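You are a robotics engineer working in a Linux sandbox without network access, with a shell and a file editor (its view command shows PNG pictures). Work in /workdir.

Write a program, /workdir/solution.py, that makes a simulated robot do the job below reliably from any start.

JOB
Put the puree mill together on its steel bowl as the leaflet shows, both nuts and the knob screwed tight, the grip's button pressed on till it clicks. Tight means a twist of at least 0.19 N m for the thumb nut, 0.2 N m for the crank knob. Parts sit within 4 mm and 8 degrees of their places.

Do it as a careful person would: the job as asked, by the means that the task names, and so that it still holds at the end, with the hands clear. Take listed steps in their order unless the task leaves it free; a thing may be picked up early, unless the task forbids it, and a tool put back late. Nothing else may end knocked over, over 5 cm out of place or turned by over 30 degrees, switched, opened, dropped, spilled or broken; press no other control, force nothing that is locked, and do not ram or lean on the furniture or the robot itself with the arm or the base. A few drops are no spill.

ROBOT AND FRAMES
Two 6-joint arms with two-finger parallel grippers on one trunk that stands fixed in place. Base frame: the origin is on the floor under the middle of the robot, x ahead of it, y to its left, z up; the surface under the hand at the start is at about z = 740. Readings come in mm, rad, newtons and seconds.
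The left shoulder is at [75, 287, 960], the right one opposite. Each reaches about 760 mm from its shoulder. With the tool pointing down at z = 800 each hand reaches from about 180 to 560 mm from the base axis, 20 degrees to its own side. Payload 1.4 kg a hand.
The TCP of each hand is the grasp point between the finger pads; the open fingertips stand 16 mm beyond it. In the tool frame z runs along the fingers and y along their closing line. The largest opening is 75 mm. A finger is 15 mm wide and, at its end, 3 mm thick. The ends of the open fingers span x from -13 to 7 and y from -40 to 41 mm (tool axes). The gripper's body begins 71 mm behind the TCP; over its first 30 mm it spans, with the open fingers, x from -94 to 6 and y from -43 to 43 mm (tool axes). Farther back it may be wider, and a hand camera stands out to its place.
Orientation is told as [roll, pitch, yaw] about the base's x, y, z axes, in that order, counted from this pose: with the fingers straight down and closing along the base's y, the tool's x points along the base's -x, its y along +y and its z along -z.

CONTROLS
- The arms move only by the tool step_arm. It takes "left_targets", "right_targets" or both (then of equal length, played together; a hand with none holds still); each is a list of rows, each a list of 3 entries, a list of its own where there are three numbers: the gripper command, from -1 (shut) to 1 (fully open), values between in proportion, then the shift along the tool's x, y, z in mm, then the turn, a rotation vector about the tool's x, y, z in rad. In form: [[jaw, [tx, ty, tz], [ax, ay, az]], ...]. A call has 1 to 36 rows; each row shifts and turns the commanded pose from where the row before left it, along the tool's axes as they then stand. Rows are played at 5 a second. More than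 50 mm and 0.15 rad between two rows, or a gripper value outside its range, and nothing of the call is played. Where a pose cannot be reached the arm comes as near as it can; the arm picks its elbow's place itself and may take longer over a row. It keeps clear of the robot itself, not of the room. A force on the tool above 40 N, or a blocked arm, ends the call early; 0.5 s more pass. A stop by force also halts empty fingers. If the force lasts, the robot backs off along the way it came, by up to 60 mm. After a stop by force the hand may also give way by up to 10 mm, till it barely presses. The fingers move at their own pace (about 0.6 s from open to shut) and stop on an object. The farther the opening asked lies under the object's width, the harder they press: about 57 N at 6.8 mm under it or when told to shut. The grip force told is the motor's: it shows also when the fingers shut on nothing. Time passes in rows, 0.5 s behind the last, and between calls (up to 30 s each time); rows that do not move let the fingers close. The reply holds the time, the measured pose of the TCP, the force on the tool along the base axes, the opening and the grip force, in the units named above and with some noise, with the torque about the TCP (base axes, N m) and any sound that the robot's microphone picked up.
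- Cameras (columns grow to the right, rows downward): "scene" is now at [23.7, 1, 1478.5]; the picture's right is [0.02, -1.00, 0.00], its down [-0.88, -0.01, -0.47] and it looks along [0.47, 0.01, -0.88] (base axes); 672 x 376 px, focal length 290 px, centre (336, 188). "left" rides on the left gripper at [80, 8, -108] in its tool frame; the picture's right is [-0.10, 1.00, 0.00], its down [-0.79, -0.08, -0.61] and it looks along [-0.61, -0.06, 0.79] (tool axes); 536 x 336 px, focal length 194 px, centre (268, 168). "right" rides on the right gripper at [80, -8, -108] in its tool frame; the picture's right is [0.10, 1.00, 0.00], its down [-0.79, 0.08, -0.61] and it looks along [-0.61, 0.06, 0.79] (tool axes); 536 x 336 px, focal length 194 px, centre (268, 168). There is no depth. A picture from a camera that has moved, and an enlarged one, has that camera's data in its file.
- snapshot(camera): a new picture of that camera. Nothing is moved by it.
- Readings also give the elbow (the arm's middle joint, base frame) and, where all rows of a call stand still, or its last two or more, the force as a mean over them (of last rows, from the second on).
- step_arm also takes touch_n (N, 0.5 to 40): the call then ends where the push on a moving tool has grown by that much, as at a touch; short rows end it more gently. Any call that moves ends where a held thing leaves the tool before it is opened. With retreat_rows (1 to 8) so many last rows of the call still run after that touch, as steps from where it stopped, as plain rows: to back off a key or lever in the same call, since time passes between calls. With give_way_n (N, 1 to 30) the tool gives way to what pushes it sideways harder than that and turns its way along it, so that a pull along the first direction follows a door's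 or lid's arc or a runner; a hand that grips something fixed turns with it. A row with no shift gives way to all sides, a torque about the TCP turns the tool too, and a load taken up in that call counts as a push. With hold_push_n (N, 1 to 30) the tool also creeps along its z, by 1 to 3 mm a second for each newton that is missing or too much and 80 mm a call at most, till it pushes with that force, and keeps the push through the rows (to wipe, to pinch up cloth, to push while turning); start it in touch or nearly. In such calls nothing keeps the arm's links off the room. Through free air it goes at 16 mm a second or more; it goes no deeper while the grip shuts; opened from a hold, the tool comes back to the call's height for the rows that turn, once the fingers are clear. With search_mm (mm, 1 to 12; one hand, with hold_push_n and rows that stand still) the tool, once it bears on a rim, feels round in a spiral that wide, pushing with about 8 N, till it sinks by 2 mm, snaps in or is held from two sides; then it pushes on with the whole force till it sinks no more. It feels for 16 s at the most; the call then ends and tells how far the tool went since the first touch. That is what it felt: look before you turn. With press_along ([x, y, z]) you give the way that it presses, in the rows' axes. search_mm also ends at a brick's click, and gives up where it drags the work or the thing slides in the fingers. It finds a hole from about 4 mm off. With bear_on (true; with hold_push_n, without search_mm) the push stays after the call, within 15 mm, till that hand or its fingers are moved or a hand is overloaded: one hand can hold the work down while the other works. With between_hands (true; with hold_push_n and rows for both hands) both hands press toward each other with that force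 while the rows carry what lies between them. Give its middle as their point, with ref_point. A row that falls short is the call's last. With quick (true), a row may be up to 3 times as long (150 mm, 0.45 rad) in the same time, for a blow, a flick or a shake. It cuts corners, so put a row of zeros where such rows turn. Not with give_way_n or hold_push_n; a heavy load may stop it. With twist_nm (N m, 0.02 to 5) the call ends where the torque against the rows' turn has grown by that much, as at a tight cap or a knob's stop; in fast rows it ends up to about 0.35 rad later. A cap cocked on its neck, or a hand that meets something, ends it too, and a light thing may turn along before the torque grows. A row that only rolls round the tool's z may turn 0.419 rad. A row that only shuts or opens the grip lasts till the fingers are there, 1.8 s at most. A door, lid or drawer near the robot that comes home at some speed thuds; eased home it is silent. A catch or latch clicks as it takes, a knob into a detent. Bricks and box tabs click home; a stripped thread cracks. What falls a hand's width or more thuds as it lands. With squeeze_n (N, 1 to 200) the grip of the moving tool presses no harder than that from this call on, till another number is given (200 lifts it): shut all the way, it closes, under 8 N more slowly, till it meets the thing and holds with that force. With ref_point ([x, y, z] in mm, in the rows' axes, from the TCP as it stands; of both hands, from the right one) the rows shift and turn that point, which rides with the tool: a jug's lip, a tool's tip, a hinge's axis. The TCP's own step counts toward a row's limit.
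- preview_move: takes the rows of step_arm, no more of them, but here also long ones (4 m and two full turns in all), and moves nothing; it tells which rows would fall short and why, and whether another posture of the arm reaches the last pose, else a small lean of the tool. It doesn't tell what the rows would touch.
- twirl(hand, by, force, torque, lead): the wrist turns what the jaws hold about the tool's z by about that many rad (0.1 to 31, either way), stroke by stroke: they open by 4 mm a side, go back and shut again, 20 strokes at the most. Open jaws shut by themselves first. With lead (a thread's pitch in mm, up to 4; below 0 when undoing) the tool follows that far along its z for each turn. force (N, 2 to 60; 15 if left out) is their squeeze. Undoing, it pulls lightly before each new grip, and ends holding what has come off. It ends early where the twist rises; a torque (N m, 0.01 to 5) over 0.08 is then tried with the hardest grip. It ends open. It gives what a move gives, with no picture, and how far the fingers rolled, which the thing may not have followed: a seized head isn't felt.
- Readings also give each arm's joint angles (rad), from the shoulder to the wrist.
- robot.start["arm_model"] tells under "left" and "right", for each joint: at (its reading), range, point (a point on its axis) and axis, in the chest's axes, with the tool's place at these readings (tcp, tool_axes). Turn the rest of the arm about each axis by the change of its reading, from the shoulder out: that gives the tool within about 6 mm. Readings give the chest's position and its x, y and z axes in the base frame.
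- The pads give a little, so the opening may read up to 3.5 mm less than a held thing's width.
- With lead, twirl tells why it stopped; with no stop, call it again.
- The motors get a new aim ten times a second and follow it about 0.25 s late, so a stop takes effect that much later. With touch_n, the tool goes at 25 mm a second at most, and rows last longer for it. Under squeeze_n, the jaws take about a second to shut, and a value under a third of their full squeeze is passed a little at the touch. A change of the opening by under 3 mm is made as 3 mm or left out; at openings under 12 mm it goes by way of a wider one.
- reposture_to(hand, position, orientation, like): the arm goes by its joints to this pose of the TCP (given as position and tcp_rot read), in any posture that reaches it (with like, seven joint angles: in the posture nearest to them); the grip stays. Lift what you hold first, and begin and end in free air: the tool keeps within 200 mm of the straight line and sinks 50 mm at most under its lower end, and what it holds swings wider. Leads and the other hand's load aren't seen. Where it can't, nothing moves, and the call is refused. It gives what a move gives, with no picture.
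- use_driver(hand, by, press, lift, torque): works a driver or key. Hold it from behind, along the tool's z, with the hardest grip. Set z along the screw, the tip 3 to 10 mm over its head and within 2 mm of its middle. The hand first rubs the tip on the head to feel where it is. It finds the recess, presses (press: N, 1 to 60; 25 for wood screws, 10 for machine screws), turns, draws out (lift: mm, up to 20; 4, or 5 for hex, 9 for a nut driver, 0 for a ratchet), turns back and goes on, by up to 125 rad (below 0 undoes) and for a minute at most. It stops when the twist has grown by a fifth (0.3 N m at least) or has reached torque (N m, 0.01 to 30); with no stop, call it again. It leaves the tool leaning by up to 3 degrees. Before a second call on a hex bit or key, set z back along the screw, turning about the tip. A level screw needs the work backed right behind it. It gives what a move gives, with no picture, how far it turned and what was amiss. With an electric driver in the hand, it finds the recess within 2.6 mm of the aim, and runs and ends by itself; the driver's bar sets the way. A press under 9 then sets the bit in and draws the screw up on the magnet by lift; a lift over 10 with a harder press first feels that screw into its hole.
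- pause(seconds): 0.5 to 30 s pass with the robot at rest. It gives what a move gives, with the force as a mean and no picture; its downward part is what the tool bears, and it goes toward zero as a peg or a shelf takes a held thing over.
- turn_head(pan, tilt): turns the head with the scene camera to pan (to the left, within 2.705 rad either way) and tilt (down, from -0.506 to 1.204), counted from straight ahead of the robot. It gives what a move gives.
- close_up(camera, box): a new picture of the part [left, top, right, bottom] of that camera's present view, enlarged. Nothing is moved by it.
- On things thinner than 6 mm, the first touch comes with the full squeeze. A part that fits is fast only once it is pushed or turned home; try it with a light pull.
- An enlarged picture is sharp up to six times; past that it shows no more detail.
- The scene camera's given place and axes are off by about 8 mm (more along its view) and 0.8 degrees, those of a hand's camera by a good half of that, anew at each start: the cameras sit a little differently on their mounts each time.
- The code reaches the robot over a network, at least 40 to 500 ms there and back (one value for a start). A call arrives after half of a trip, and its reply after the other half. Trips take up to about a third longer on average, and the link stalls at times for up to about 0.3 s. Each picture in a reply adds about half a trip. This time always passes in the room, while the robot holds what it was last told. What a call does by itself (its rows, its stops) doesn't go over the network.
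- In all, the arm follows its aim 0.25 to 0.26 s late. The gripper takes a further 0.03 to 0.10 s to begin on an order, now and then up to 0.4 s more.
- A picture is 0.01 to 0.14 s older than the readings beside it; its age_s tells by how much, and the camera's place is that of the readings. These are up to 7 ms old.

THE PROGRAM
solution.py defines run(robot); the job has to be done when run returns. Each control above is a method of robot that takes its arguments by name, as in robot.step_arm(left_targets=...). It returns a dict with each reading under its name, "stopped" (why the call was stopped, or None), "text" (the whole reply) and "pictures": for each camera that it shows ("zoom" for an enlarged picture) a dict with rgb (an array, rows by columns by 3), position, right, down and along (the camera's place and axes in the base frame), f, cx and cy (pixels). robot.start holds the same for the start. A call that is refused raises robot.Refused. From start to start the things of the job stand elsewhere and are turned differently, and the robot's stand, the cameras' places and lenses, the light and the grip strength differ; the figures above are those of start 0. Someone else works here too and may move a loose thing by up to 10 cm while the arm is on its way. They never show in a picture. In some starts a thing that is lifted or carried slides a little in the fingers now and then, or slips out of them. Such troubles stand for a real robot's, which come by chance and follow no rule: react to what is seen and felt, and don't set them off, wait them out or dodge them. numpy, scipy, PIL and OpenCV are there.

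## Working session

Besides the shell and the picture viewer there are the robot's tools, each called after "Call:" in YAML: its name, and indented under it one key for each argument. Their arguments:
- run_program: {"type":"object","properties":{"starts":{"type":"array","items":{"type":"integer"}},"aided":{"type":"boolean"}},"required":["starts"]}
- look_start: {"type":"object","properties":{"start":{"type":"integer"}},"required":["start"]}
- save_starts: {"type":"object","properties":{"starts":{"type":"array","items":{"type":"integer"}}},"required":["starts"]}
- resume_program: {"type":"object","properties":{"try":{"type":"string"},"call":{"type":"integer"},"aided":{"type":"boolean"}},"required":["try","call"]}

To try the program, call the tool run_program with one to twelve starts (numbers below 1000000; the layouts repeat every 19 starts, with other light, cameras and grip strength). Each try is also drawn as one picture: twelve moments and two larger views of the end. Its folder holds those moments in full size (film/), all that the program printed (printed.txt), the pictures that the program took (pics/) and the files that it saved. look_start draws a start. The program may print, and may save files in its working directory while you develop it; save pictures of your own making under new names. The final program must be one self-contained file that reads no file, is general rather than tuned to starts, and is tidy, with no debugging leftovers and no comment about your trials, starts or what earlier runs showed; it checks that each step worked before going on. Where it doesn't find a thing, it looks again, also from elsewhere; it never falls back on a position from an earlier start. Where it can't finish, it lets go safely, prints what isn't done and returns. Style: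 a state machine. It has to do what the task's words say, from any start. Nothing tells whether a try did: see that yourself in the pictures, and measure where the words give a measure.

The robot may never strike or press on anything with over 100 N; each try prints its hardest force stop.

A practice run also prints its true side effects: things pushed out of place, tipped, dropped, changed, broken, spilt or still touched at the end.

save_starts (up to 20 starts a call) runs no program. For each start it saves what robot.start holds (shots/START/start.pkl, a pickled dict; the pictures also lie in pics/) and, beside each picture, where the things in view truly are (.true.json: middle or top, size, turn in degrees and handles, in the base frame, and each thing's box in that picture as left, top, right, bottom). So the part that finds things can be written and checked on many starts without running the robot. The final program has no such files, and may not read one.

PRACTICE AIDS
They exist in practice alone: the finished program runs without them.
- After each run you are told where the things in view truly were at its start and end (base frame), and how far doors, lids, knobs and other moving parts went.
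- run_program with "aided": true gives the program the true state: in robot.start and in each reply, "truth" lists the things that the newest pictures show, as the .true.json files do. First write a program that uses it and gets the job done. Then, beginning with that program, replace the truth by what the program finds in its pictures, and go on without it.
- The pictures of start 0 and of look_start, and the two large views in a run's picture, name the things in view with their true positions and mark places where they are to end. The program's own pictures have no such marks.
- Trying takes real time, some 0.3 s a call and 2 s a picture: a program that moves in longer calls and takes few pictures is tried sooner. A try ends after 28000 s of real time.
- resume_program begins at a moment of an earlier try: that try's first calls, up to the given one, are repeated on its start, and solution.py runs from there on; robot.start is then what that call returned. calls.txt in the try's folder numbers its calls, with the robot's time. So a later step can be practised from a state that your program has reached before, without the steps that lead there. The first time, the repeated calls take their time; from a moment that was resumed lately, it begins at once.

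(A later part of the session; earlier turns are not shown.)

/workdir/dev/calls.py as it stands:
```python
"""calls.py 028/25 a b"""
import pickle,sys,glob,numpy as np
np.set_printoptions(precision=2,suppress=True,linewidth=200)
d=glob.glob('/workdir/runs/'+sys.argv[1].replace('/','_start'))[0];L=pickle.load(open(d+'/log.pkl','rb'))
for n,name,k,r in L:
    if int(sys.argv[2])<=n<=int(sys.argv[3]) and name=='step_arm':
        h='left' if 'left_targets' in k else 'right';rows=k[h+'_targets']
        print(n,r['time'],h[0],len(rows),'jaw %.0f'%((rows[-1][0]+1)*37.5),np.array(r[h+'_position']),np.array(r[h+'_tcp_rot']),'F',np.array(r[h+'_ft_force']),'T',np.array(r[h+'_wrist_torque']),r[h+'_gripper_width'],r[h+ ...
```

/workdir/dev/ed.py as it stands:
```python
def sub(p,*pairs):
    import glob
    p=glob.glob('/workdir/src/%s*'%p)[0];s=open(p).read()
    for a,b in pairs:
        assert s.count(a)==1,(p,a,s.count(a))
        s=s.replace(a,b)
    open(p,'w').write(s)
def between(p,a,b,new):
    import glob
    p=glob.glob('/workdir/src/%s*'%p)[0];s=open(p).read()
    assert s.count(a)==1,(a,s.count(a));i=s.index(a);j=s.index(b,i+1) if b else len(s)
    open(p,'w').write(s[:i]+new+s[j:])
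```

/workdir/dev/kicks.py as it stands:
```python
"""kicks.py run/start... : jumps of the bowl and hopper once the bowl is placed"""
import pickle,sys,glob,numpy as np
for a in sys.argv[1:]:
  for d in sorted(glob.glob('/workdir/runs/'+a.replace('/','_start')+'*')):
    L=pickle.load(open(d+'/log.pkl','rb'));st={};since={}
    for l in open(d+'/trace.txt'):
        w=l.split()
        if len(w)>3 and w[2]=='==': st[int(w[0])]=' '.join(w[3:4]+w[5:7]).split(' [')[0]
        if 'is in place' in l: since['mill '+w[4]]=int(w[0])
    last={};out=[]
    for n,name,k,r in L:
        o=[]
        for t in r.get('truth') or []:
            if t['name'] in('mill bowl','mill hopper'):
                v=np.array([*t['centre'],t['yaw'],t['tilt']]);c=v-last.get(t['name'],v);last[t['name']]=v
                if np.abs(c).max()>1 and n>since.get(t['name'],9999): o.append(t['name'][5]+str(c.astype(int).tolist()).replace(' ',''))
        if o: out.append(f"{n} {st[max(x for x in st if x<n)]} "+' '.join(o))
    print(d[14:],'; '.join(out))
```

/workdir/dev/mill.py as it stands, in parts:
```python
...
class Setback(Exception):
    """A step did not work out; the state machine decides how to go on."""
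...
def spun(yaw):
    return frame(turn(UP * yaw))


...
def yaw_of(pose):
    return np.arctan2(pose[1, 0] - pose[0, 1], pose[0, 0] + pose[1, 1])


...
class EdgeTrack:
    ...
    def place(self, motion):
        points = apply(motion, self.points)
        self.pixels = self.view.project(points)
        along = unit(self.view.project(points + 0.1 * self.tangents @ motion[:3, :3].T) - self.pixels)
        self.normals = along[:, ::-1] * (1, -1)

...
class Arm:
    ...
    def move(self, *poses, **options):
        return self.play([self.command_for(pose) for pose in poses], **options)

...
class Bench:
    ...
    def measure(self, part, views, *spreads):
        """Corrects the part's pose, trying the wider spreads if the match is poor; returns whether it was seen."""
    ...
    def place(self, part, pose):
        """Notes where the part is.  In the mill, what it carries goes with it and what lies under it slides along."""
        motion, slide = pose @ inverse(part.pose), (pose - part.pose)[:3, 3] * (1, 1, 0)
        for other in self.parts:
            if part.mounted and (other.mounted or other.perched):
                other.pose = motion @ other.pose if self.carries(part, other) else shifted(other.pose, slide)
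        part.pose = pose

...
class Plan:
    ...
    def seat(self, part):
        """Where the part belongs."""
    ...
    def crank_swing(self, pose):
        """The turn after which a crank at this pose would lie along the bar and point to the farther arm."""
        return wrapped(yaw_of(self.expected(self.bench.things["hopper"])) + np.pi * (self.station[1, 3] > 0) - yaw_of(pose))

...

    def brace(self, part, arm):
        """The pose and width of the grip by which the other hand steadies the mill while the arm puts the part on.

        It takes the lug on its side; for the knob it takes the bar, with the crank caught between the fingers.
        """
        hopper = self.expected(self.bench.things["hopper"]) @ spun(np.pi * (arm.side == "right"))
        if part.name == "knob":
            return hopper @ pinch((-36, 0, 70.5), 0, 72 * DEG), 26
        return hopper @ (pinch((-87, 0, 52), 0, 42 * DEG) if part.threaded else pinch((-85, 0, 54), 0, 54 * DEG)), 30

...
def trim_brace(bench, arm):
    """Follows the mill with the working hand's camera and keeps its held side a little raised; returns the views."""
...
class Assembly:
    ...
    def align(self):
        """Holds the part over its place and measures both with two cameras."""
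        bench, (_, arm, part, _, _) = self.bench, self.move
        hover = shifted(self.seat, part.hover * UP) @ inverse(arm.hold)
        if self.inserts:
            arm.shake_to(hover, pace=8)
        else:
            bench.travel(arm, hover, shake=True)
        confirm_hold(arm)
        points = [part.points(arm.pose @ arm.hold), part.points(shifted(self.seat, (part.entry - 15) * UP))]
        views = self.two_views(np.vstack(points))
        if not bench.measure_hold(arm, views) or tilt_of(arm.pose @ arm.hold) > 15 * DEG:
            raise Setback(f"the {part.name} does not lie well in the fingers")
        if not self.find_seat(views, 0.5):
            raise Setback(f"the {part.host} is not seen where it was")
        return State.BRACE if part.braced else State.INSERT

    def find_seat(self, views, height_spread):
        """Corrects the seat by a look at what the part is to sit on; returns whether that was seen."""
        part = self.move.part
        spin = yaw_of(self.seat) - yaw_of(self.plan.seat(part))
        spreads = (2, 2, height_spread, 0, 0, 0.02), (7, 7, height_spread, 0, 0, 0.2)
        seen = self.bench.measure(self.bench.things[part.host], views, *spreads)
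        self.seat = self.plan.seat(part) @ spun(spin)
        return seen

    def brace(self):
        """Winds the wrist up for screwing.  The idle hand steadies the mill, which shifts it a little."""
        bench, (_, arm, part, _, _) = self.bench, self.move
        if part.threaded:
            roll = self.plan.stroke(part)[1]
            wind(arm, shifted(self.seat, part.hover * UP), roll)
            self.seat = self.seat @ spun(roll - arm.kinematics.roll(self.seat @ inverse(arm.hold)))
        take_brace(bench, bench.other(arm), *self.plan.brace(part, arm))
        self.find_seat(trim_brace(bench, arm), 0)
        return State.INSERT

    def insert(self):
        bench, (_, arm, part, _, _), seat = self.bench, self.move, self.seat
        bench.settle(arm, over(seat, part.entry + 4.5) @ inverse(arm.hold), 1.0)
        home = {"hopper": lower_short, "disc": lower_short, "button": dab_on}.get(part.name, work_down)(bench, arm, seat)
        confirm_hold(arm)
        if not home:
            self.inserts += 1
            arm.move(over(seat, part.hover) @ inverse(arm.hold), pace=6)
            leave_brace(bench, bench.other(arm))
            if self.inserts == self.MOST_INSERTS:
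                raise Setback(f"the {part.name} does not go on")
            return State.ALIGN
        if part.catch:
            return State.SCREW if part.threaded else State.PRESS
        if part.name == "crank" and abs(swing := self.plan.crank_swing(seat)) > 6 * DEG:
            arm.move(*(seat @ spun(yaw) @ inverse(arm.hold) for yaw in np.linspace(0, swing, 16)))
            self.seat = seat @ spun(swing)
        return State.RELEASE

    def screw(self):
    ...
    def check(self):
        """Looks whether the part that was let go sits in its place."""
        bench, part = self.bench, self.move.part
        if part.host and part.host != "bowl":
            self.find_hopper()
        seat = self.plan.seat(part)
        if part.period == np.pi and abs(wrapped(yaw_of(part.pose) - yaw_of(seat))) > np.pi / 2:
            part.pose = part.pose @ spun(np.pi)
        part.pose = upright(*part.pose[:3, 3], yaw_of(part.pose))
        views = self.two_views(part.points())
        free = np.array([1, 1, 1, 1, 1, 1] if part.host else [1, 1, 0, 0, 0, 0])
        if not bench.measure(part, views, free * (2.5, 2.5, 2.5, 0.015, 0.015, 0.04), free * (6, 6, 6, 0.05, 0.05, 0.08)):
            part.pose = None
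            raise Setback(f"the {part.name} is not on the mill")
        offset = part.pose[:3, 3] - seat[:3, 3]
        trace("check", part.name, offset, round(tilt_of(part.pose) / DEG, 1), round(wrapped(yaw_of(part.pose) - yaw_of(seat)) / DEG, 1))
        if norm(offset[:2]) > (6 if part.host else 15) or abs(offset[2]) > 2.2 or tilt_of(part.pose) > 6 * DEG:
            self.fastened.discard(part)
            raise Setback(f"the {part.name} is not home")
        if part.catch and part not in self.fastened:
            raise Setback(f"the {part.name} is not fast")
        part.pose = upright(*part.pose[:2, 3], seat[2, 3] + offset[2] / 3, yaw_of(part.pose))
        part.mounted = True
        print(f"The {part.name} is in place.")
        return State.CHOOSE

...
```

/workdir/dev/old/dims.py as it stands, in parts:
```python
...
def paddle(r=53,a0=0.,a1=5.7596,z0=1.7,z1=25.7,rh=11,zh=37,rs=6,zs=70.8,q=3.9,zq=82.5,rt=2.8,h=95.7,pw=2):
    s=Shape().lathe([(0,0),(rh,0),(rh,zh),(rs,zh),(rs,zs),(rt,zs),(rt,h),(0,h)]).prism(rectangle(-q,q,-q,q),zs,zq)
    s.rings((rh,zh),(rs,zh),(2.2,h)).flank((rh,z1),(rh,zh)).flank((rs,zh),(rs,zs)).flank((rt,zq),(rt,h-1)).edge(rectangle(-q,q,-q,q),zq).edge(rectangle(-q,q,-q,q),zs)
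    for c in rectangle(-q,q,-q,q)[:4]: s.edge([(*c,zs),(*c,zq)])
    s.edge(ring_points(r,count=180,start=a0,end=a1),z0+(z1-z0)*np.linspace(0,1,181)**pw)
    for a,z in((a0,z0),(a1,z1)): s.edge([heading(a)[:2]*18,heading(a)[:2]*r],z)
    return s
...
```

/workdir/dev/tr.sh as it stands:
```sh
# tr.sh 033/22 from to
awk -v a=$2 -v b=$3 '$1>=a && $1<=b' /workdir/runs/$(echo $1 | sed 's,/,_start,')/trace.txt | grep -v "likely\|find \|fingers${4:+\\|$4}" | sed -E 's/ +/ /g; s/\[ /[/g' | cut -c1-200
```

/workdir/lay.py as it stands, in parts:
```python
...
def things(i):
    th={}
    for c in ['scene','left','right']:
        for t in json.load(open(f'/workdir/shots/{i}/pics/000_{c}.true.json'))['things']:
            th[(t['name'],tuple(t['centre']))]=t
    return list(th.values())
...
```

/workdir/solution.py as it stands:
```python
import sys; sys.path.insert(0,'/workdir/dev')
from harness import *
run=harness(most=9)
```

```bash
cd /workdir; ls -l --time-style=full-iso runs/049_*/trace.txt runs/049_start107/pics/001* | awk '{print $7,$9}'; df -h . | tail -1; du -sh runs; cd dev; export GAP=1; python3 mock.py 29 > a.txt 2>&1 & python3 mock.py 26; wait; cat a.txt; sh tr.sh 049/107 1105 1165 'look|measure' | head -50 | cut -c1-70 | paste - -
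```

```text
12:23:59.867236187 runs/049_start105/trace.txt
13:31:49.403407833 runs/049_start106/trace.txt
13:42:57.355436007 runs/049_start107/trace.txt
13:35:56.271418246 runs/049_start108/trace.txt
/dev/vda        252G  8.2G   73G  11% /
6.5G	runs
26 cpu69 t1174 [330.  30.] R:button>395,-300 R:spring>410,-345 L:lnut>380,315 R:rnut>380,-255 L:knob>440,360 R:paddle>305,-330 {'knobl1': 1}
29 cpu50 t1137 [320. -10.] L:bar>335,375 L:lnut>395,315(c14 l46 r-1.4,0.5) R:button>305,30 L:button>380,270 R:spring>365,-285 {'paddler1': 7, 'knobl1': 6, 'knobr1': 1, 'knobl0': 7}
1105 1969 grips right True 30 29.6 55.1	1106 1969 look left 117 [-0.12 0.52 0.07 -0.06 -0.01 -0.05]
1107 1969 measure hopper True [(0.75, 538)] [0.68 -3.58 2.78 -1.34 -0.	1107 1969 raised 4.6 1.4
1107 1969 measure crank True [(0.45, 179), (0.15, 193)] [-0.92 3.54 -0	1107 1969 == INSERT left button
1109 1975 look left 127 [0.31 0.02 0.29 0.03 -0.02 0. ]	1109 1975 settle [0.68 -0.12 0. 0. -0. -0. ]
1111 1980 look left 129 [-0.51 0.13 0.02 0.06 -0.01 -0.11]	1111 1980 dab [-0.24 1.43 6.59]
1113 1984 look left 123 [0.19 -0.39 -0.08 0.15 -0.04 0.06]	1113 1984 dab [0.01 1.64 6.43]
1115 1989 look left 133 [0.32 0.57 0. -0.12 0.02 -0.03]	1115 1989 dab [0.68 1.86 6.13]
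1117 1994 look left 122 [0.09 -0.48 0.82 0.03 0.21 -0.03]	1117 1994 dab [1.04 2.41 7.01]
1119 1999 look left 134 [0.63 1.58 -0.31 -0.16 -0.05 0.16]	1119 1999 dab [-0.32 2.73 6.44]
1121 2004 look left 132 [-0.54 -0.61 -0.37 0.14 -0.15 -0.02]	1121 2004 dab [1.08 0.25 6.48]
1123 2008 look left 117 [0.1 -1.44 0.77 0.18 0.16 -0.13]	1123 2008 dab [-0.46 2.32 7.03]
1125 2013 look left 123 [0.14 1.62 -0.33 -0.31 0. 0.17]	1125 2013 dab [-0.45 1.31 6.61]
1127 2018 look left 118 [-0.2 -0.38 -0.67 0.15 -0.19 0.01]	1127 2018 dab [1.4 2.09 6.07]
1129 2023 look left 120 [0.06 0.37 0.66 -0.16 0.28 -0.18]	1129 2023 dab [-1.34 3.06 6.62]
1131 2028 look left 118 [0.3 0.08 -0.36 0.11 -0.14 0.14]	1131 2028 dab [0.92 -0.56 6.47]
1133 2033 look left 128 [-0.4 -0.42 0.14 -0.13 -0.02 -0.01]	1133 2033 dab [0.32 3.41 6.31]
1135 2037 look left 125 [0.92 0. 0.54 0.15 0.12 0.03]	1135 2037 dab [-0.88 0.31 7.01]
1137 2042 look left 142 [-0.88 -0.05 -0.53 -0.02 -0.21 -0.07]	1137 2042 dab [1.46 0.96 6.27]
1137 2042 grips left True 17 15.6 54.7	1140 2047 == ALIGN left button
1141 2051 grips left True 17 15.6 54.9	1144 2056 look left 126 [-0.29 -0.03 -0.46 -0.08 0.01 -0.01]
1145 2056 look right 115 [-0.32 0.3 -0.54 0.17 -0.04 0.04]	1147 2056 hold button True [(0.61, 323)] [0.01 -0.22 -0.1 -0.83 0.09 -
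1147 2056 measure crank True [(0.38, 154), (0.13, 328)] [-0.39 -3.22 -	1147 2056 == BRACE left button
1149 2065 look right 65 [0.88 0.16 1. -0.06 -0.21 -0.01]	1151 2070 look right 127 [-0.24 -0.7 -0.33 0.04 0.24 -0.06]
1151 2070 settle [-0.83 -0.51 -1.49 -0. 0. 0. ]	1152 2071 grips right True 30 29.6 55.2
1153 2071 look left 122 [0.39 0.36 0.18 -0.1 0.07 0.01]	1154 2071 measure hopper True [(0.74, 643)] [1.05 -4.17 4.52 -2.74 -0.ls: cannot access 'runs/049_start107/pics/001*': No such file or directory
```

```bash
cd /workdir; for f in runs/048_start9[689] runs/049_start10[678]; do grep -B1 "== INSERT" $f/trace.txt | grep "measure \(paddle\|crank\|disc\)" | sed -E 's/ +/ /g; s/\[ /[/g; s/measure //' | awk '{$2="";print}' | sed -E 's/\] \[[0-9. -]*\] (-?[0-9.]+) T.*yaw(-?[0-9.]+).*/] \1 T\2/; s/ -?0\. / /g;s/ -?0\. / /g' | cut -c1-100; echo; done
```

```text
211  disc True [(0.56, 290)] [-0.61 0.59 0.62 ] 74.4 T0.0
244  paddle True [(0.54, 795)] [0.17 -0.13 -0.14 0.95] -163.3 T-165.0
273  paddle True [(0.53, 758)] [-0.47 -0.49 0.08 0.25] -163.0 T-164.0
549  paddle True [(0.6, 415)] [-1.13 0.38 0.07 -1.2 ] -164.3 T-164.0
590  paddle True [(0.62, 348)] [-1.36 0.19 0.03 -0.01 0.01 -0.43] -163.9 T-164.0
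797  crank True [(0.74, 380)] [-0.04 0.47 -0.82 -2.81] 102.7 T103.0
837  crank True [(0.61, 196)] [0.2 0.78 -0.02 -0.02 -0.77] 102.3 T102.0

227  disc True [(0.65, 292)] [0.27 -0.32 0.09 ] 76.3 T-17.0
260  paddle True [(0.57, 842)] [0.12 -0.01 0.2 1.13] -162.8 T-165.0
293  paddle True [(0.56, 788)] [-0.01 -0.18 -0.1 0.14] -162.8 T-165.0
580  paddle True [(0.55, 474)] [-0.64 -0.17 -0.11 1.51] -161.8 T-165.0
624  paddle True [(0.75, 295)] [-0.92 -0.5 -0.02 0.02 -0.76] -162.8 T-164.0
877  crank True [(0.68, 344)] [0.18 1.03 -0.26 -2.2 ] 103.5 T102.0
922  crank True [(0.58, 193)] [2.37 1.35 -0.02 -0.02 0.04 1.37] 106.1 T102.0

247  disc True [(0.69, 285)] [-0.98 0.8 0.05 ] 78.6 T-20.0
278  paddle True [(0.54, 823)] [0.16 -0.04 0.42 0.69] -166.7 T-168.0
311  paddle True [(0.56, 769)] [-1.15 -0.83 -0.05 0.33] -166.4 T-168.0
671  paddle True [(0.31, 621), (0.62, 636)] [-0.21 -1.46 -0.23 20.44] -158.0 T-159.0
714  paddle True [(0.67, 310)] [-0.85 -0.86 -0.01 -0.05 0.11 -4.14] -171.9 T-172.0
936  crank True [(0.52, 355)] [-4.2 0.45 0.09 1.28] 89.7 T94.0
1011  crank True [(0.45, 158), (0.48, 156)] [-1.72 0.93 -0.06 -0.02] 92.2 T94.0

317  disc True [(0.61, 66)] [-0.71 -1.84 -0.04 ] 67.8 T144.0
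361  paddle True [(0.7, 741)] [-0.28 0.14 -0.01 -0.03 1.05] -19.6 T-19.0
407  paddle True [(0.61, 499)] [-0.75 -0.31 0.02 0.02] -19.4 T-19.0
704  paddle True [(0.45, 514), (0.45, 514)] [-2.06 -1.69 0.28 0.67] -21.9 T-21.0
746  paddle True [(0.66, 294)] [-1.89 -1.78 0.08 -0.07 -0.06 -3.11] -22.2 T-22.0
949  crank True [(0.51, 371)] [0.15 -0.46 -0.29 -0.52] -112.7 T-112.0
992  crank True [(0.38, 177), (0.16, 206)] [1.51 -1.58 0.02 0.02 -0.74] -113.1 T-112.0

328  disc True [(0.66, 224)] [-1. -0.24 -0.02 ] 79.7 T-11.0
374  paddle True [(0.66, 696)] [-0.12 -0.08 -0.01 0.01 -0.37] -160.0 T-162.0
421  paddle True [(0.59, 634)] [0.06 -0.48 0.02 0.14] -160.4 T-161.0
784  paddle True [(0.62, 229)] [-0.26 -1.91 0.34 -0.32] -162.5 T-164.0
828  paddle True [(0.7, 335)] [-0.47 -2.3 -0.07 -0.02 0.04 -1.27] -161.6 T-162.0
1064  crank True [(0.6, 372)] [-0.51 -0.42 -0.23 0.87] 104.3 T104.0
1107  crank True [(0.45, 179), (0.15, 193)] [-0.92 3.54 -0.09 0.01 0.51] 105.6 T105.0
1157  crank True [(0.46, 164), (0.18, 190)] [-0.43 1.59 -0.08 -0.04 0.12 2.61] 110.6 T110.0

227  disc True [(0.73, 60)] [0.23 -1.1 -0.02 ] 67.8 T-105.0
273  paddle True [(0.64, 711)] [-0.09 -0.13 0.03 -0.05 1.83] -167.2 T-167.0
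316  paddle True [(0.56, 641)] [-0.34 1.01 0.03 -0.02 0.04 -1.46] 156.5 T155.0
630  paddle True [(0.56, 511)] [-1.9 1.43 0.04 -1.04] 156.2 T155.0
677  paddle True [(0.32, 366), (0.23, 413)] [-1.98 0.55 0.06 0.07 -0.1 3.6 ] 153.3 T-168.0
884  crank True [(0.7, 369)] [-0.49 0.16 -0.04 7.68] 98.1 T99.0
925  crank True [(0.56, 161)] [0.01 0.2 -0.01 -0.03 0.06 2. ] 100.1 T100.0
```

```bash
cd /workdir/dev; cat > e1.py <<'E'
from ed import *
between('90','    def find_seat','    def brace','''    def find_seat(self, views, free):
        """Corrects the seat by a look at what the part is to sit on; returns whether that was seen."""
        part = self.move.part
        spin = yaw_of(self.seat) - yaw_of(self.plan.seat(part))
        spreads = np.array([(2, 2, 0.5, 0, 0, 0.02), (7, 7, 0.5, 0, 0, 0.3)]) * (*free, 0, 0, 1)
        seen = self.bench.measure(self.bench.things[part.host], views, *spreads)
        self.seat = self.plan.seat(part) @ spun(spin)
        return seen

''')
sub('90',('self.find_seat(views, 0.5)','self.find_seat(views, free=(1, 1, 1))'),
('self.find_seat(trim_brace(bench, arm), 0)','self.find_seat(trim_brace(bench, arm), free=(part.host != "crank", 1, 0))'),
('''            self.seat = seat @ spun(swing)
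''','''            self.seat = seat @ spun(swing)
            bench.place(paddle := bench.things["paddle"], paddle.pose @ spun(swing))
'''))
E
python3 e1.py; grep -c dab ../runs/049_start10[68]/trace.txt;  sh tr.sh 049/108 271 330 'look|settle|grips' | cut -c1-170; for s in 106 107 108; do grep -c stuck ../runs/049_start$s/trace.txt; done
```

```text
../runs/049_start106/trace.txt:5
../runs/049_start108/trace.txt:1
271 604 grips left True 30 29.5 58.9
272 604 look right 182 [0.2 0.13 -0.08 -0.03 0.03 -0.02]
273 604 measure hopper True [(0.65, 833)] [-4.42 7.87 4.26 1.72 1.08 0.83] [333.95 -47.49 804.34] 103.0 T[335.0, -49.0] z[799.0, 893.0] yaw-76.0 tilt2
273 604 raised 6.5 2.0
273 604 measure paddle True [(0.64, 711)] [-0.09 -0.13 -0. 0.03 -0.05 1.83] [334.47 -48.43 810.73] -167.2 T[336.0, -50.0] z[807.0, 909.0] yaw-167.0 tilt2
273 604 == INSERT right spring
275 610 look right 179 [-0.26 0.46 0.12 0. -0.06 0.16]
275 610 settle [-0.57 -0.61 -0.03 -0. -0. 0. ]
276 615 down 38.4 38.8
277 618 down 26.8 25.9
278 622 down -3 -1.0
278 622 grips right True 18 17.8 58.9
278 622 == RELEASE right spring
282 629 steer [6.14 -12.38 0. 0. 0. -0.01] [1.5 -9.75 1.24 0.01 0.02 -0.01]
284 632 == CHECK right spring
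287 635 look left 87 [-0.3 0.09 -0.07 -0.17 0.02 0.14]
288 635 look right 253 [-0.05 0.53 0.12 0.25 0.04 -0.12]
290 635 measure hopper True [(0.67, 1940)] [-2.35 1.67 0.11 -0. -0. -1.75] [330.56 -55.29 800.11] 100.6 T[330.0, -55.0] z[800.0, 884.0] yaw-79.0 tilt0
291 635 look left 85 [0.18 0.06 -0.05 -0.02 0.01 -0.01]
292 635 look right 251 [-0.12 -0.09 -0.06 0.02 -0.03 0.01]
294 635 measure spring True [(0.48, 480), (0.45, 479)] [0.46 1.66 0.47 0.91 -2.13 -0. ] [331.48 -54.27 844.8 ] 24.5 T[331.0, -54.0] z[844.0, 859.0] yaw-175.0 tilt0
294 635 check spring [0.46 1.66 0.47] 2.3 -165.8
294 635 ## The spring is in place.
294 635 == CHOOSE
294 635 == FETCH right collar 2.7 [453.16 0.44 757.3 0.19 -0. -0. 0. ] [364.73 0.73 876.63 -0.55 0. 0. 0. ]
297 650 look right 338 [0.57 -1.07 -0.45 -0.07 0.07 -0.05]
298 650 measure collar True [(0.75, 296)] [-0.09 0.09 0. 0. -0. 0. ] [469.65 -106.34 740. ] -9.0 T[470.0, -106.0] z[740.0, 746.0] yaw-106.0 tilt0
300 656 look right 305 [-0.33 0.05 0.32 -0.02 -0.04 0.04]
300 656 settle [0.5 0.26 0.4 0. 0. 0. ]
301 658 grips right True 25.5 24.8 59.2
302 660 == ALIGN right collar
303 666 grips right True 25.5 24.8 59.5
304 666 look left 80 [-0.2 -0.61 -0.13 0.08 -0.04 0.05]
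305 666 look right 412 [-1.08 1. -0.01 -0.17 0.01 0.1 ]
307 666 hold collar True [(0.75, 402)] [-0.63 -0.22 -1.2 0.02 -0.6 0. ] [330.47 -54.68 917.92] -34.6 T[330.0, -55.0] z[918.0, 924.0] yaw-132.0 tilt0
307 666 measure paddle True [(0.25, 698), (0.42, 696)] [0.01 1.16 0.18 -0. -0. -32.57] [331.03 -54.77 806.72] 157.8 T[331.0, -55.0] z[806.0, 902.0] yaw155.0 tilt0
307 666 == BRACE right collar
309 675 look left 91 [0.45 0.69 -0.45 0.06 -0.08 0.02]
311 681 look left 163 [0.65 0.23 0.11 0.04 0.03 -0.01]
311 681 settle [0.71 -1.06 1.56 -0. 0. -0. ]
313 686 look left 150 [0.14 -0.14 -0.36 -0.06 -0.08 0.14]
313 686 settle [0.94 -1.09 1.13 -0.01 -0. 0. ]
314 688 grips left True 30 29.5 59.2
315 688 look right 304 [-0.06 -0.16 -0.03 0.02 -0.02 0. ]
316 688 measure hopper True [(0.63, 890)] [-4.58 4.39 3.47 1.63 0.68 0.22] [326. -49.74 803.58] 100.8 T[326.0, -51.0] z[799.0, 892.0] yaw-79.0 tilt2
316 688 raised 5.6 1.8
316 688 measure paddle True [(0.56, 641)] [-0.34 1.01 0.03 -0.02 0.04 -1.46] [326.19 -49.55 810.2 ] 156.5 T[327.0, -51.0] z[807.0, 908.0] yaw155.0 tilt2
316 688 == INSERT right collar
318 696 look right 227 [-0.19 -0.7 0.74 -0.11 0.05 0.04]
318 696 settle [1.01 -2.04 -0.55 -0.01 0. -0.01]
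320 701 look right 230 [0.52 -0.57 0.22 -0.02 0.02 -0.15]
320 701 settle [0.41 -0.55 1.49 -0. -0. 0. ]
321 705 down 25.0 23.4
322 708 down 11.4 12.2
323 712 down -3 -1.1
323 712 grips right True 25.5 24.8 58.6
323 712 == RELEASE right collar
327 719 steer [14.35 -11.28 0. 0. 0. 0.03] [2.11 -4.8 2.24 0.01 0.02 0.02]
329 722 == CHECK right collar
0
6
3
```

```bash
cd /workdir/dev; cat > e1.py <<'E'
from ed import *
sub('90',('''        spreads = np.array([(2, 2, 0.5, 0, 0, 0.02), (7, 7, 0.5, 0, 0, 0.3)]) * (*free, 0, 0, 1)
        seen = self.bench.measure(self.bench.things[part.host], views, *spreads)
''','''        spreads = [(2, 2, 0.5, 0, 0, 0.02), (7, 7, 0.5, 0, 0, 0.2)] + [(2, 2, 0.5, 0, 0, 1.6)] * (part.host == "paddle")
        seen = self.bench.measure(self.bench.things[part.host], views, *np.multiply(spreads, (*free, 0, 0, 1)))
'''),('''        if part.catch and part not in self.fastened:
''','''        if part.name == "crank" and abs(self.plan.crank_swing(part.pose)) > 10 * DEG:
            raise Setback("the crank has swung away from the bar")
        if part.catch and part not in self.fastened:
'''))
E
python3 e1.py; python3 mock.py 30
```

```text
30 cpu56 t1106 [330.  20.] R:rnut>395,-300 L:knob>380,375 L:collar>380,210 L:lnut>410,420 L:grip>425,180 
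```

Call:
run_program:
  starts: [105,109,110,111,112,113,114,102]
  aided: true

```text
start 105: the program ran to its end; ended at 1747 s after 1036 calls; force stops 0; side effects: none; picture: runs/050_start105/film.png
truly, at the start (base frame, mm): mill bowl middle [366.0, -78.0, 777.0], turned 15.0 degrees; mill hopper middle [458.0, 196.0, 782.0], turned -105.0 degrees; sieve disc middle [600.0, -425.0, 757.0], turned -70.0 degrees; mill paddle middle [350.0, -556.0, 788.0], turned 170.0 degrees; mill spring middle [226.0, -282.0, 747.0], turned -11.0 degrees; thrust collar middle [559.0, -143.0, 743.0], turned -48.0 degrees; cross bar middle [293.0, 125.0, 757.0], turned -84.0 degrees; mill crank middle [445.0, -289.0, 767.0], turned 34.0 degrees; wooden grip middle [390.0, -399.0, 757.0], turned 83.0 degrees; thumb nut middle [235.0, -154.0, 747.0], turned -121.0 degrees; thumb nut middle [288.0, -197.0, 747.0], turned 168.0 degrees; crank knob middle [336.0, -340.0, 747.0], turned 156.0 degrees; grip button middle [219.0, -340.0, 747.0], turned -30.0 degrees; bar rest middle [293.0, 125.0, 747.0], turned -84.0 degrees
truly, at the end (base frame, mm): mill bowl middle [305.0, 2.0, 777.0], turned 26.0 degrees; mill hopper middle [305.0, 1.0, 842.0], turned 115.0 degrees; sieve disc middle [305.0, 1.0, 820.0], turned 27.0 degrees; mill paddle middle [305.0, 1.0, 854.0], turned -161.0 degrees; cross bar middle [305.0, 1.0, 869.0], turned -66.0 degrees; mill crank middle [295.0, 23.0, 905.0], turned 114.0 degrees; wooden grip middle [285.0, 46.0, 907.0], turned -171.0 degrees; thumb nut middle [269.0, 80.0, 879.0], turned 36.0 degrees; thumb nut middle [341.0, -77.0, 879.0], turned -76.0 degrees; crank knob middle [305.0, 1.0, 897.0], turned 62.0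 degrees; grip button middle [285.0, 46.0, 931.0], turned 32.0 degrees
[49 t106] Setback: the left nut is not seen where it was.
[521 t1016] The left nut is tightened with 0.45 N m.
[623 t1195] The right nut is tightened with 0.36 N m.
[938 t1586] The knob is tightened with 0.36 N m.
[1018 t1718] The button clicked.
[1036 t1746] The mill is assembled.
end call 1036 t1746 mounted 13 cpu 187

start 109: the program ran to its end; ended at 2079 s after 981 calls; force stops 0; side effects: none; picture: runs/050_start109/film.png
truly, at the start (base frame, mm): mill bowl middle [523.0, 25.0, 777.0], turned 20.0 degrees; mill hopper middle [540.0, 242.0, 782.0], turned -95.0 degrees; sieve disc middle [486.0, -145.0, 757.0], turned -88.0 degrees; mill paddle middle [510.0, -412.0, 788.0], turned 85.0 degrees; mill spring middle [453.0, -238.0, 747.0], turned 166.0 degrees; thrust collar middle [312.0, 135.0, 743.0], turned -5.0 degrees; cross bar middle [380.0, 256.0, 757.0], turned -106.0 degrees; mill crank middle [372.0, -147.0, 767.0], turned -82.0 degrees; wooden grip middle [653.0, -223.0, 757.0], turned 18.0 degrees; thumb nut middle [303.0, -107.0, 747.0], turned 168.0 degrees; thumb nut middle [289.0, 74.0, 747.0], turned 144.0 degrees; crank knob middle [386.0, -282.0, 747.0], turned -104.0 degrees; grip button middle [542.0, -275.0, 747.0], turned 67.0 degrees; bar rest middle [380.0, 256.0, 747.0], turned -106.0 degrees
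truly, at the end (base frame, mm): mill bowl middle [332.0, 15.0, 777.0], turned 8.0 degrees; mill hopper middle [332.0, 16.0, 842.0], turned -117.0 degrees; sieve disc middle [333.0, 16.0, 820.0], turned -31.0 degrees; mill paddle middle [332.0, 16.0, 854.0], turned -32.0 degrees; mill spring middle [333.0, 16.0, 852.0], turned -145.0 degrees; thrust collar middle [332.0, 17.0, 862.0], turned -24.0 degrees; cross bar middle [332.0, 16.0, 869.0], turned -117.0 degrees; mill crank middle [321.0, -6.0, 905.0], turned -116.0 degrees; wooden grip middle [310.0, -29.0, 906.0], turned 104.0 degrees; thumb nut middle [293.0, -61.0, 879.0], turned -127.0 degrees; thumb nut middle [371.0, 93.0, 879.0], turned -17.0 degrees; crank knob middle [332.0, 16.0, 897.0], turned 179.0 degrees; grip button middle [310.0, -30.0, 931.0], turned 139.0 degrees
[525 t1223] The left nut is tightened with 0.36 N m.
[631 t1441] The right nut is tightened with 0.51 N m.
[880 t1874] The knob is tightened with 0.48 N m.
[964 t2048] The button clicked.
[981 t2078] The mill is assembled.
end call 981 t2078 mounted 13 cpu 173

start 110: the program ran to its end; ended at 897 s after 487 calls; force stops 0; side effects: mill spring on the floor; mill collar on the floor; picture: runs/050_start110/film.png
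truly, at the start (base frame, mm): mill bowl middle [543.0, -43.0, 777.0], turned -88.0 degrees; mill hopper middle [550.0, 254.0, 782.0], turned -179.0 degrees; sieve disc middle [544.0, -222.0, 757.0], turned 175.0 degrees; mill paddle middle [462.0, -509.0, 788.0], turned -134.0 degrees; mill spring middle [566.0, 89.0, 747.0], turned -140.0 degrees; thrust collar middle [366.0, -122.0, 743.0], turned 86.0 degrees; cross bar middle [333.0, 56.0, 757.0], turned -91.0 degrees; mill crank middle [410.0, -232.0, 767.0], turned 125.0 degrees; thumb nut middle [447.0, 75.0, 747.0], turned -167.0 degrees; thumb nut middle [414.0, -11.0, 747.0], turned -99.0 degrees; crank knob middle [381.0, -331.0, 747.0], turned 72.0 degrees; grip button middle [421.0, -108.0, 747.0], turned 9.0 degrees; bar rest middle [333.0, 56.0, 747.0], turned -91.0 degrees
truly, at the end (base frame, mm): mill bowl middle [329.0, -75.0, 777.0], turned -97.0 degrees; mill hopper middle [327.0, -75.0, 849.0], turned 75.0 degrees; sieve disc middle [330.0, -69.0, 764.0], turned -119.0 degrees; mill paddle middle [253.0, -80.0, 827.0], turned 84.0 degrees; cross bar middle [404.0, 391.0, 743.0], turned 30.0 degrees; mill crank middle [410.0, -232.0, 767.0], turned 125.0 degrees; wooden grip middle [544.0, -383.0, 757.0], turned -120.0 degrees; thumb nut middle [447.0, 75.0, 747.0], turned -167.0 degrees; thumb nut middle [368.0, -269.0, 747.0], turned 150.0 degrees; crank knob middle [381.0, -331.0, 747.0], turned 72.0 degrees; grip button middle [404.0, 300.0, 747.0], turned 45.0 degrees; bar rest middle [333.0, 56.0, 747.0], turned -91.0 degrees
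[302 t561] Setback: the hopper is not seen where it was.
[318 t603] Setback: the collar is not seen where it was.
[340 t645] Setback: the collar is nowhere to be seen.
[361 t681] Setback: the collar is nowhere to be seen.
[382 t717] Setback: the collar is nowhere to be seen.
[403 t753] Setback: the collar is nowhere to be seen.
[424 t789] Setback: the collar is nowhere to be seen.
[445 t824] Setback: the collar is nowhere to be seen.
[466 t860] Setback: the collar is nowhere to be seen.
[487 t896] Setback: the collar is nowhere to be seen.
end call 487 t896 mounted 5 cpu 161

start 111: the program ran to its end; ended at 2273 s after 1176 calls; force stops 0; side effects: none; picture: runs/050_start111/film.png
truly, at the start (base frame, mm): mill bowl middle [592.0, 131.0, 777.0], turned 126.0 degrees; mill hopper middle [564.0, 452.0, 782.0], turned -79.0 degrees; sieve disc middle [634.0, -99.0, 757.0], turned -95.0 degrees; mill paddle middle [553.0, -353.0, 788.0], turned -100.0 degrees; mill spring middle [460.0, 19.0, 747.0], turned -169.0 degrees; thrust collar middle [299.0, 215.0, 743.0], turned -118.0 degrees; cross bar middle [410.0, 357.0, 757.0], turned -92.0 degrees; mill crank middle [381.0, -50.0, 767.0], turned 17.0 degrees; wooden grip middle [517.0, -35.0, 757.0], turned -53.0 degrees; thumb nut middle [385.0, 158.0, 747.0], turned 125.0 degrees; thumb nut middle [532.0, 272.0, 747.0], turned -20.0 degrees; crank knob middle [443.0, -139.0, 747.0], turned 82.0 degrees; grip button middle [315.0, -36.0, 747.0], turned 104.0 degrees; bar rest middle [410.0, 357.0, 747.0], turned -92.0 degrees
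truly, at the end (base frame, mm): mill bowl middle [329.0, 3.0, 777.0], turned 119.0 degrees; mill hopper middle [329.0, 2.0, 842.0], turned -62.0 degrees; sieve disc middle [329.0, 1.0, 820.0], turned -18.0 degrees; mill paddle middle [330.0, 1.0, 854.0], turned -159.0 degrees; cross bar middle [330.0, 1.0, 869.0], turned 117.0 degrees; mill crank middle [319.0, 23.0, 905.0], turned 116.0 degrees; wooden grip middle [309.0, 46.0, 906.0], turned -4.0 degrees; thumb nut middle [369.0, -74.0, 879.0], turned -178.0 degrees; thumb nut middle [289.0, 78.0, 879.0], turned 35.0 degrees; crank knob middle [330.0, 1.0, 897.0], turned -36.0 degrees; grip button middle [308.0, 46.0, 931.0], turned 61.0 degrees; bar rest middle [410.0, 357.0, 747.0], turned -92.0 degrees
[483 t1104] The left nut is tightened with 0.44 N m.
[698 t1468] The right nut is tightened with 0.39 N m.
[1071 t2069] The knob is tightened with 0.38 N m.
[1156 t2235] The button clicked.
[1176 t2273] The mill is assembled.
end call 1176 t2273 mounted 13 cpu 176

start 112: the program ran to its end; ended at 1696 s after 842 calls; force stops 0; side effects: none; picture: runs/050_start112/film.png
truly, at the start (base frame, mm): mill bowl middle [439.0, 101.0, 777.0], turned -18.0 degrees; mill hopper middle [503.0, 314.0, 782.0], turned -90.0 degrees; sieve disc middle [527.0, -102.0, 757.0], turned -84.0 degrees; mill paddle middle [495.0, -275.0, 788.0], turned 150.0 degrees; mill spring middle [337.0, 356.0, 747.0], turned 64.0 degrees; thrust collar middle [349.0, -62.0, 743.0], turned -176.0 degrees; cross bar middle [238.0, 171.0, 757.0], turned -82.0 degrees; mill crank middle [291.0, -308.0, 767.0], turned -93.0 degrees; wooden grip middle [324.0, -164.0, 757.0], turned 102.0 degrees; thumb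 nut middle [373.0, 302.0, 747.0], turned -168.0 degrees; thumb nut middle [313.0, 428.0, 747.0], turned -158.0 degrees; crank knob middle [222.0, -174.0, 747.0], turned 34.0 degrees; grip button middle [395.0, -220.0, 747.0], turned 84.0 degrees; bar rest middle [238.0, 171.0, 747.0], turned -82.0 degrees
truly, at the end (base frame, mm): mill bowl middle [292.0, 8.0, 777.0], turned -41.0 degrees; mill hopper middle [292.0, 7.0, 842.0], turned -97.0 degrees; sieve disc middle [292.0, 7.0, 820.0], turned -2.0 degrees; mill paddle middle [292.0, 7.0, 854.0], turned 4.0 degrees; cross bar middle [292.0, 6.0, 869.0], turned -96.0 degrees; mill crank middle [293.0, -24.0, 910.0], turned -85.0 degrees; wooden grip middle [324.0, -164.0, 757.0], turned 102.0 degrees; thumb nut middle [282.0, -78.0, 879.0], turned -123.0 degrees; thumb nut middle [302.0, 92.0, 879.0], turned -118.0 degrees; grip button middle [395.0, -220.0, 747.0], turned 84.0 degrees; bar rest middle [238.0, 171.0, 747.0], turned -82.0 degrees
[159 t352] Setback: the hopper is not home.
[545 t1138] The left nut is tightened with 0.94 N m.
[648 t1325] The right nut is tightened with 0.54 N m.
[692 t1398] Setback: the hopper is not seen where it was.
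[708 t1437] Setback: the crank is not seen where it was.
[730 t1486] Setback: the crank is nowhere to be seen.
[751 t1526] Setback: the crank is nowhere to be seen.
[761 t1540] Setback: the crank cannot be reached.
[782 t1581] Setback: the crank is nowhere to be seen.
[803 t1622] Setback: the crank is nowhere to be seen.
[824 t1663] Setback: the crank is nowhere to be seen.
[842 t1695] Setback: the crank is not seen where it was.
end call 842 t1695 mounted 9 cpu 228

start 113: the program ran to its end; ended at 2034 s after 1147 calls; force stops 0; side effects: none; picture: runs/050_start113/film.png
truly, at the start (base frame, mm): mill bowl middle [575.0, 191.0, 777.0], turned -100.0 degrees; mill hopper middle [638.0, 487.0, 782.0], turned -67.0 degrees; sieve disc middle [596.0, -55.0, 757.0], turned -12.0 degrees; mill paddle middle [471.0, -285.0, 788.0], turned 104.0 degrees; mill spring middle [494.0, 348.0, 747.0], turned 66.0 degrees; thrust collar middle [451.0, 163.0, 743.0], turned -87.0 degrees; cross bar middle [406.0, 383.0, 757.0], turned -99.0 degrees; mill crank middle [487.0, 14.0, 767.0], turned -114.0 degrees; wooden grip middle [433.0, 210.0, 757.0], turned 30.0 degrees; thumb nut middle [351.0, 41.0, 747.0], turned -34.0 degrees; thumb nut middle [549.0, 315.0, 747.0], turned 55.0 degrees; crank knob middle [648.0, 62.0, 747.0], turned 87.0 degrees; grip button middle [406.0, 84.0, 747.0], turned 161.0 degrees; bar rest middle [406.0, 383.0, 747.0], turned -99.0 degrees
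truly, at the end (base frame, mm): mill bowl middle [337.0, -41.0, 777.0], turned -135.0 degrees; mill hopper middle [337.0, -41.0, 842.0], turned -69.0 degrees; sieve disc middle [337.0, -42.0, 820.0], turned 43.0 degrees; mill paddle middle [337.0, -43.0, 854.0], turned -165.0 degrees; cross bar middle [337.0, -42.0, 869.0], turned 111.0 degrees; mill crank middle [328.0, -20.0, 905.0], turned 110.0 degrees; wooden grip middle [320.0, 4.0, 907.0], turned -48.0 degrees; thumb nut middle [367.0, -122.0, 879.0], turned 55.0 degrees; thumb nut middle [306.0, 39.0, 879.0], turned 59.0 degrees; crank knob middle [337.0, -43.0, 897.0], turned -51.0 degrees; grip button middle [319.0, 4.0, 931.0], turned 103.0 degrees; bar rest middle [406.0, 383.0, 747.0], turned -99.0 degrees
[96 t189] Setback: the button is not seen where it was.
[201 t395] Setback: the right arm stopped: stopped in row 6 (right hand): the held thing left the tool; the commanded pose is now the measured one.
[505 t1022] Setback: the right arm stopped: out of reach.
[660 t1314] The left nut is tightened with 0.45 N m.
[764 t1487] The right nut is tightened with 0.43 N m.
[814 t1554] Setback: the crank is not home.
[1050 t1882] The knob is tightened with 0.42 N m.
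[1130 t2010] The button clicked.
[1147 t2034] The mill is assembled.
end call 1147 t2034 mounted 13 cpu 226

start 114: the program ran to its end; ended at 1710 s after 1005 calls; force stops 0; side effects: none; picture: runs/050_start114/film.png
truly, at the start (base frame, mm): mill bowl middle [409.0, 15.0, 777.0], turned -110.0 degrees; mill hopper middle [498.0, 348.0, 782.0], turned -159.0 degrees; sieve disc middle [540.0, -158.0, 757.0], turned 81.0 degrees; mill paddle middle [549.0, -321.0, 788.0], turned -41.0 degrees; mill spring middle [216.0, -21.0, 747.0], turned 135.0 degrees; thrust collar middle [404.0, -171.0, 743.0], turned 120.0 degrees; cross bar middle [261.0, 206.0, 757.0], turned -125.0 degrees; mill crank middle [310.0, -121.0, 767.0], turned -83.0 degrees; wooden grip middle [220.0, -223.0, 757.0], turned -119.0 degrees; thumb nut middle [387.0, 147.0, 747.0], turned -9.0 degrees; thumb nut middle [514.0, 171.0, 747.0], turned -157.0 degrees; crank knob middle [233.0, -377.0, 747.0], turned 168.0 degrees; grip button middle [325.0, -198.0, 747.0], turned -38.0 degrees; bar rest middle [261.0, 206.0, 747.0], turned -125.0 degrees
truly, at the end (base frame, mm): mill bowl middle [308.0, 22.0, 777.0], turned -124.0 degrees; mill hopper middle [308.0, 23.0, 842.0], turned 66.0 degrees; sieve disc middle [309.0, 23.0, 820.0], turned 141.0 degrees; mill paddle middle [309.0, 23.0, 854.0], turned -29.0 degrees; mill spring middle [309.0, 23.0, 852.0], turned 166.0 degrees; thrust collar middle [309.0, 23.0, 862.0], turned 157.0 degrees; cross bar middle [309.0, 23.0, 869.0], turned 66.0 degrees; mill crank middle [299.0, 1.0, 905.0], turned -114.0 degrees; wooden grip middle [288.0, -22.0, 906.0], turned 0.0 degrees; thumb nut middle [273.0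, -56.0, 879.0], turned 102.0 degrees; thumb nut middle [343.0, 101.0, 879.0], turned -108.0 degrees; crank knob middle [309.0, 23.0, 897.0], turned -45.0 degrees; grip button middle [288.0, -23.0, 931.0], turned 38.0 degrees; bar rest middle [261.0, 206.0, 747.0], turned -125.0 degrees
[471 t922] The left nut is tightened with 0.40 N m.
[579 t1114] The right nut is tightened with 0.41 N m.
[903 t1539] The knob is tightened with 0.43 N m.
[987 t1683] The button clicked.
[1005 t1710] The mill is assembled.
end call 1005 t1710 mounted 13 cpu 171

start 102: the program ran to its end; ended at 2029 s after 1045 calls; force stops 0; side effects: none; picture: runs/050_start102/film.png
truly, at the start (base frame, mm): mill bowl middle [483.0, -13.0, 777.0], turned 169.0 degrees; mill hopper middle [451.0, 195.0, 782.0], turned 97.0 degrees; sieve disc middle [458.0, -195.0, 757.0], turned -110.0 degrees; mill paddle middle [222.0, -382.0, 788.0], turned 73.0 degrees; mill spring middle [274.0, -93.0, 747.0], turned 5.0 degrees; thrust collar middle [374.0, -398.0, 743.0], turned -38.0 degrees; cross bar middle [260.0, 219.0, 757.0], turned -116.0 degrees; mill crank middle [217.0, -196.0, 767.0], turned 105.0 degrees; wooden grip middle [459.0, -316.0, 757.0], turned -112.0 degrees; thumb nut middle [208.0, 89.0, 747.0], turned 60.0 degrees; thumb nut middle [331.0, -112.0, 747.0], turned 125.0 degrees; crank knob middle [277.0, -275.0, 747.0], turned 39.0 degrees; grip button middle [356.0, 20.0, 747.0], turned 153.0 degrees; bar rest middle [260.0, 219.0, 747.0], turned -116.0 degrees
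truly, at the end (base frame, mm): mill bowl middle [336.0, 22.0, 777.0], turned -142.0 degrees; mill hopper middle [336.0, 22.0, 842.0], turned 67.0 degrees; sieve disc middle [337.0, 23.0, 820.0], turned -48.0 degrees; mill paddle middle [337.0, 23.0, 854.0], turned -13.0 degrees; mill spring middle [337.0, 24.0, 851.0], turned 2.0 degrees; thrust collar middle [337.0, 23.0, 862.0], turned 54.0 degrees; cross bar middle [337.0, 23.0, 869.0], turned -113.0 degrees; mill crank middle [332.0, 0.0, 905.0], turned -101.0 degrees; wooden grip middle [328.0, -25.0, 907.0], turned -20.0 degrees; thumb nut middle [370.0, 101.0, 879.0], turned -127.0 degrees; thumb nut middle [301.0, -57.0, 879.0], turned -141.0 degrees; crank knob middle [337.0, 23.0, 897.0], turned 79.0 degrees; grip button middle [327.0, -26.0, 931.0], turned 161.0 degrees; bar rest middle [260.0, 219.0, 747.0], turned -116.0 degrees
[492 t1077] The left nut is tightened with 0.41 N m.
[598 t1276] The right nut is tightened with 0.41 N m.
[890 t1728] The knob is tightened with 0.27 N m.
[973 t1876] Setback: the mill does not follow the hand that holds it.
[1025 t1993] The button clicked.
[1045 t2029] The mill is assembled.
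end call 1045 t2029 mounted 13 cpu 201
```

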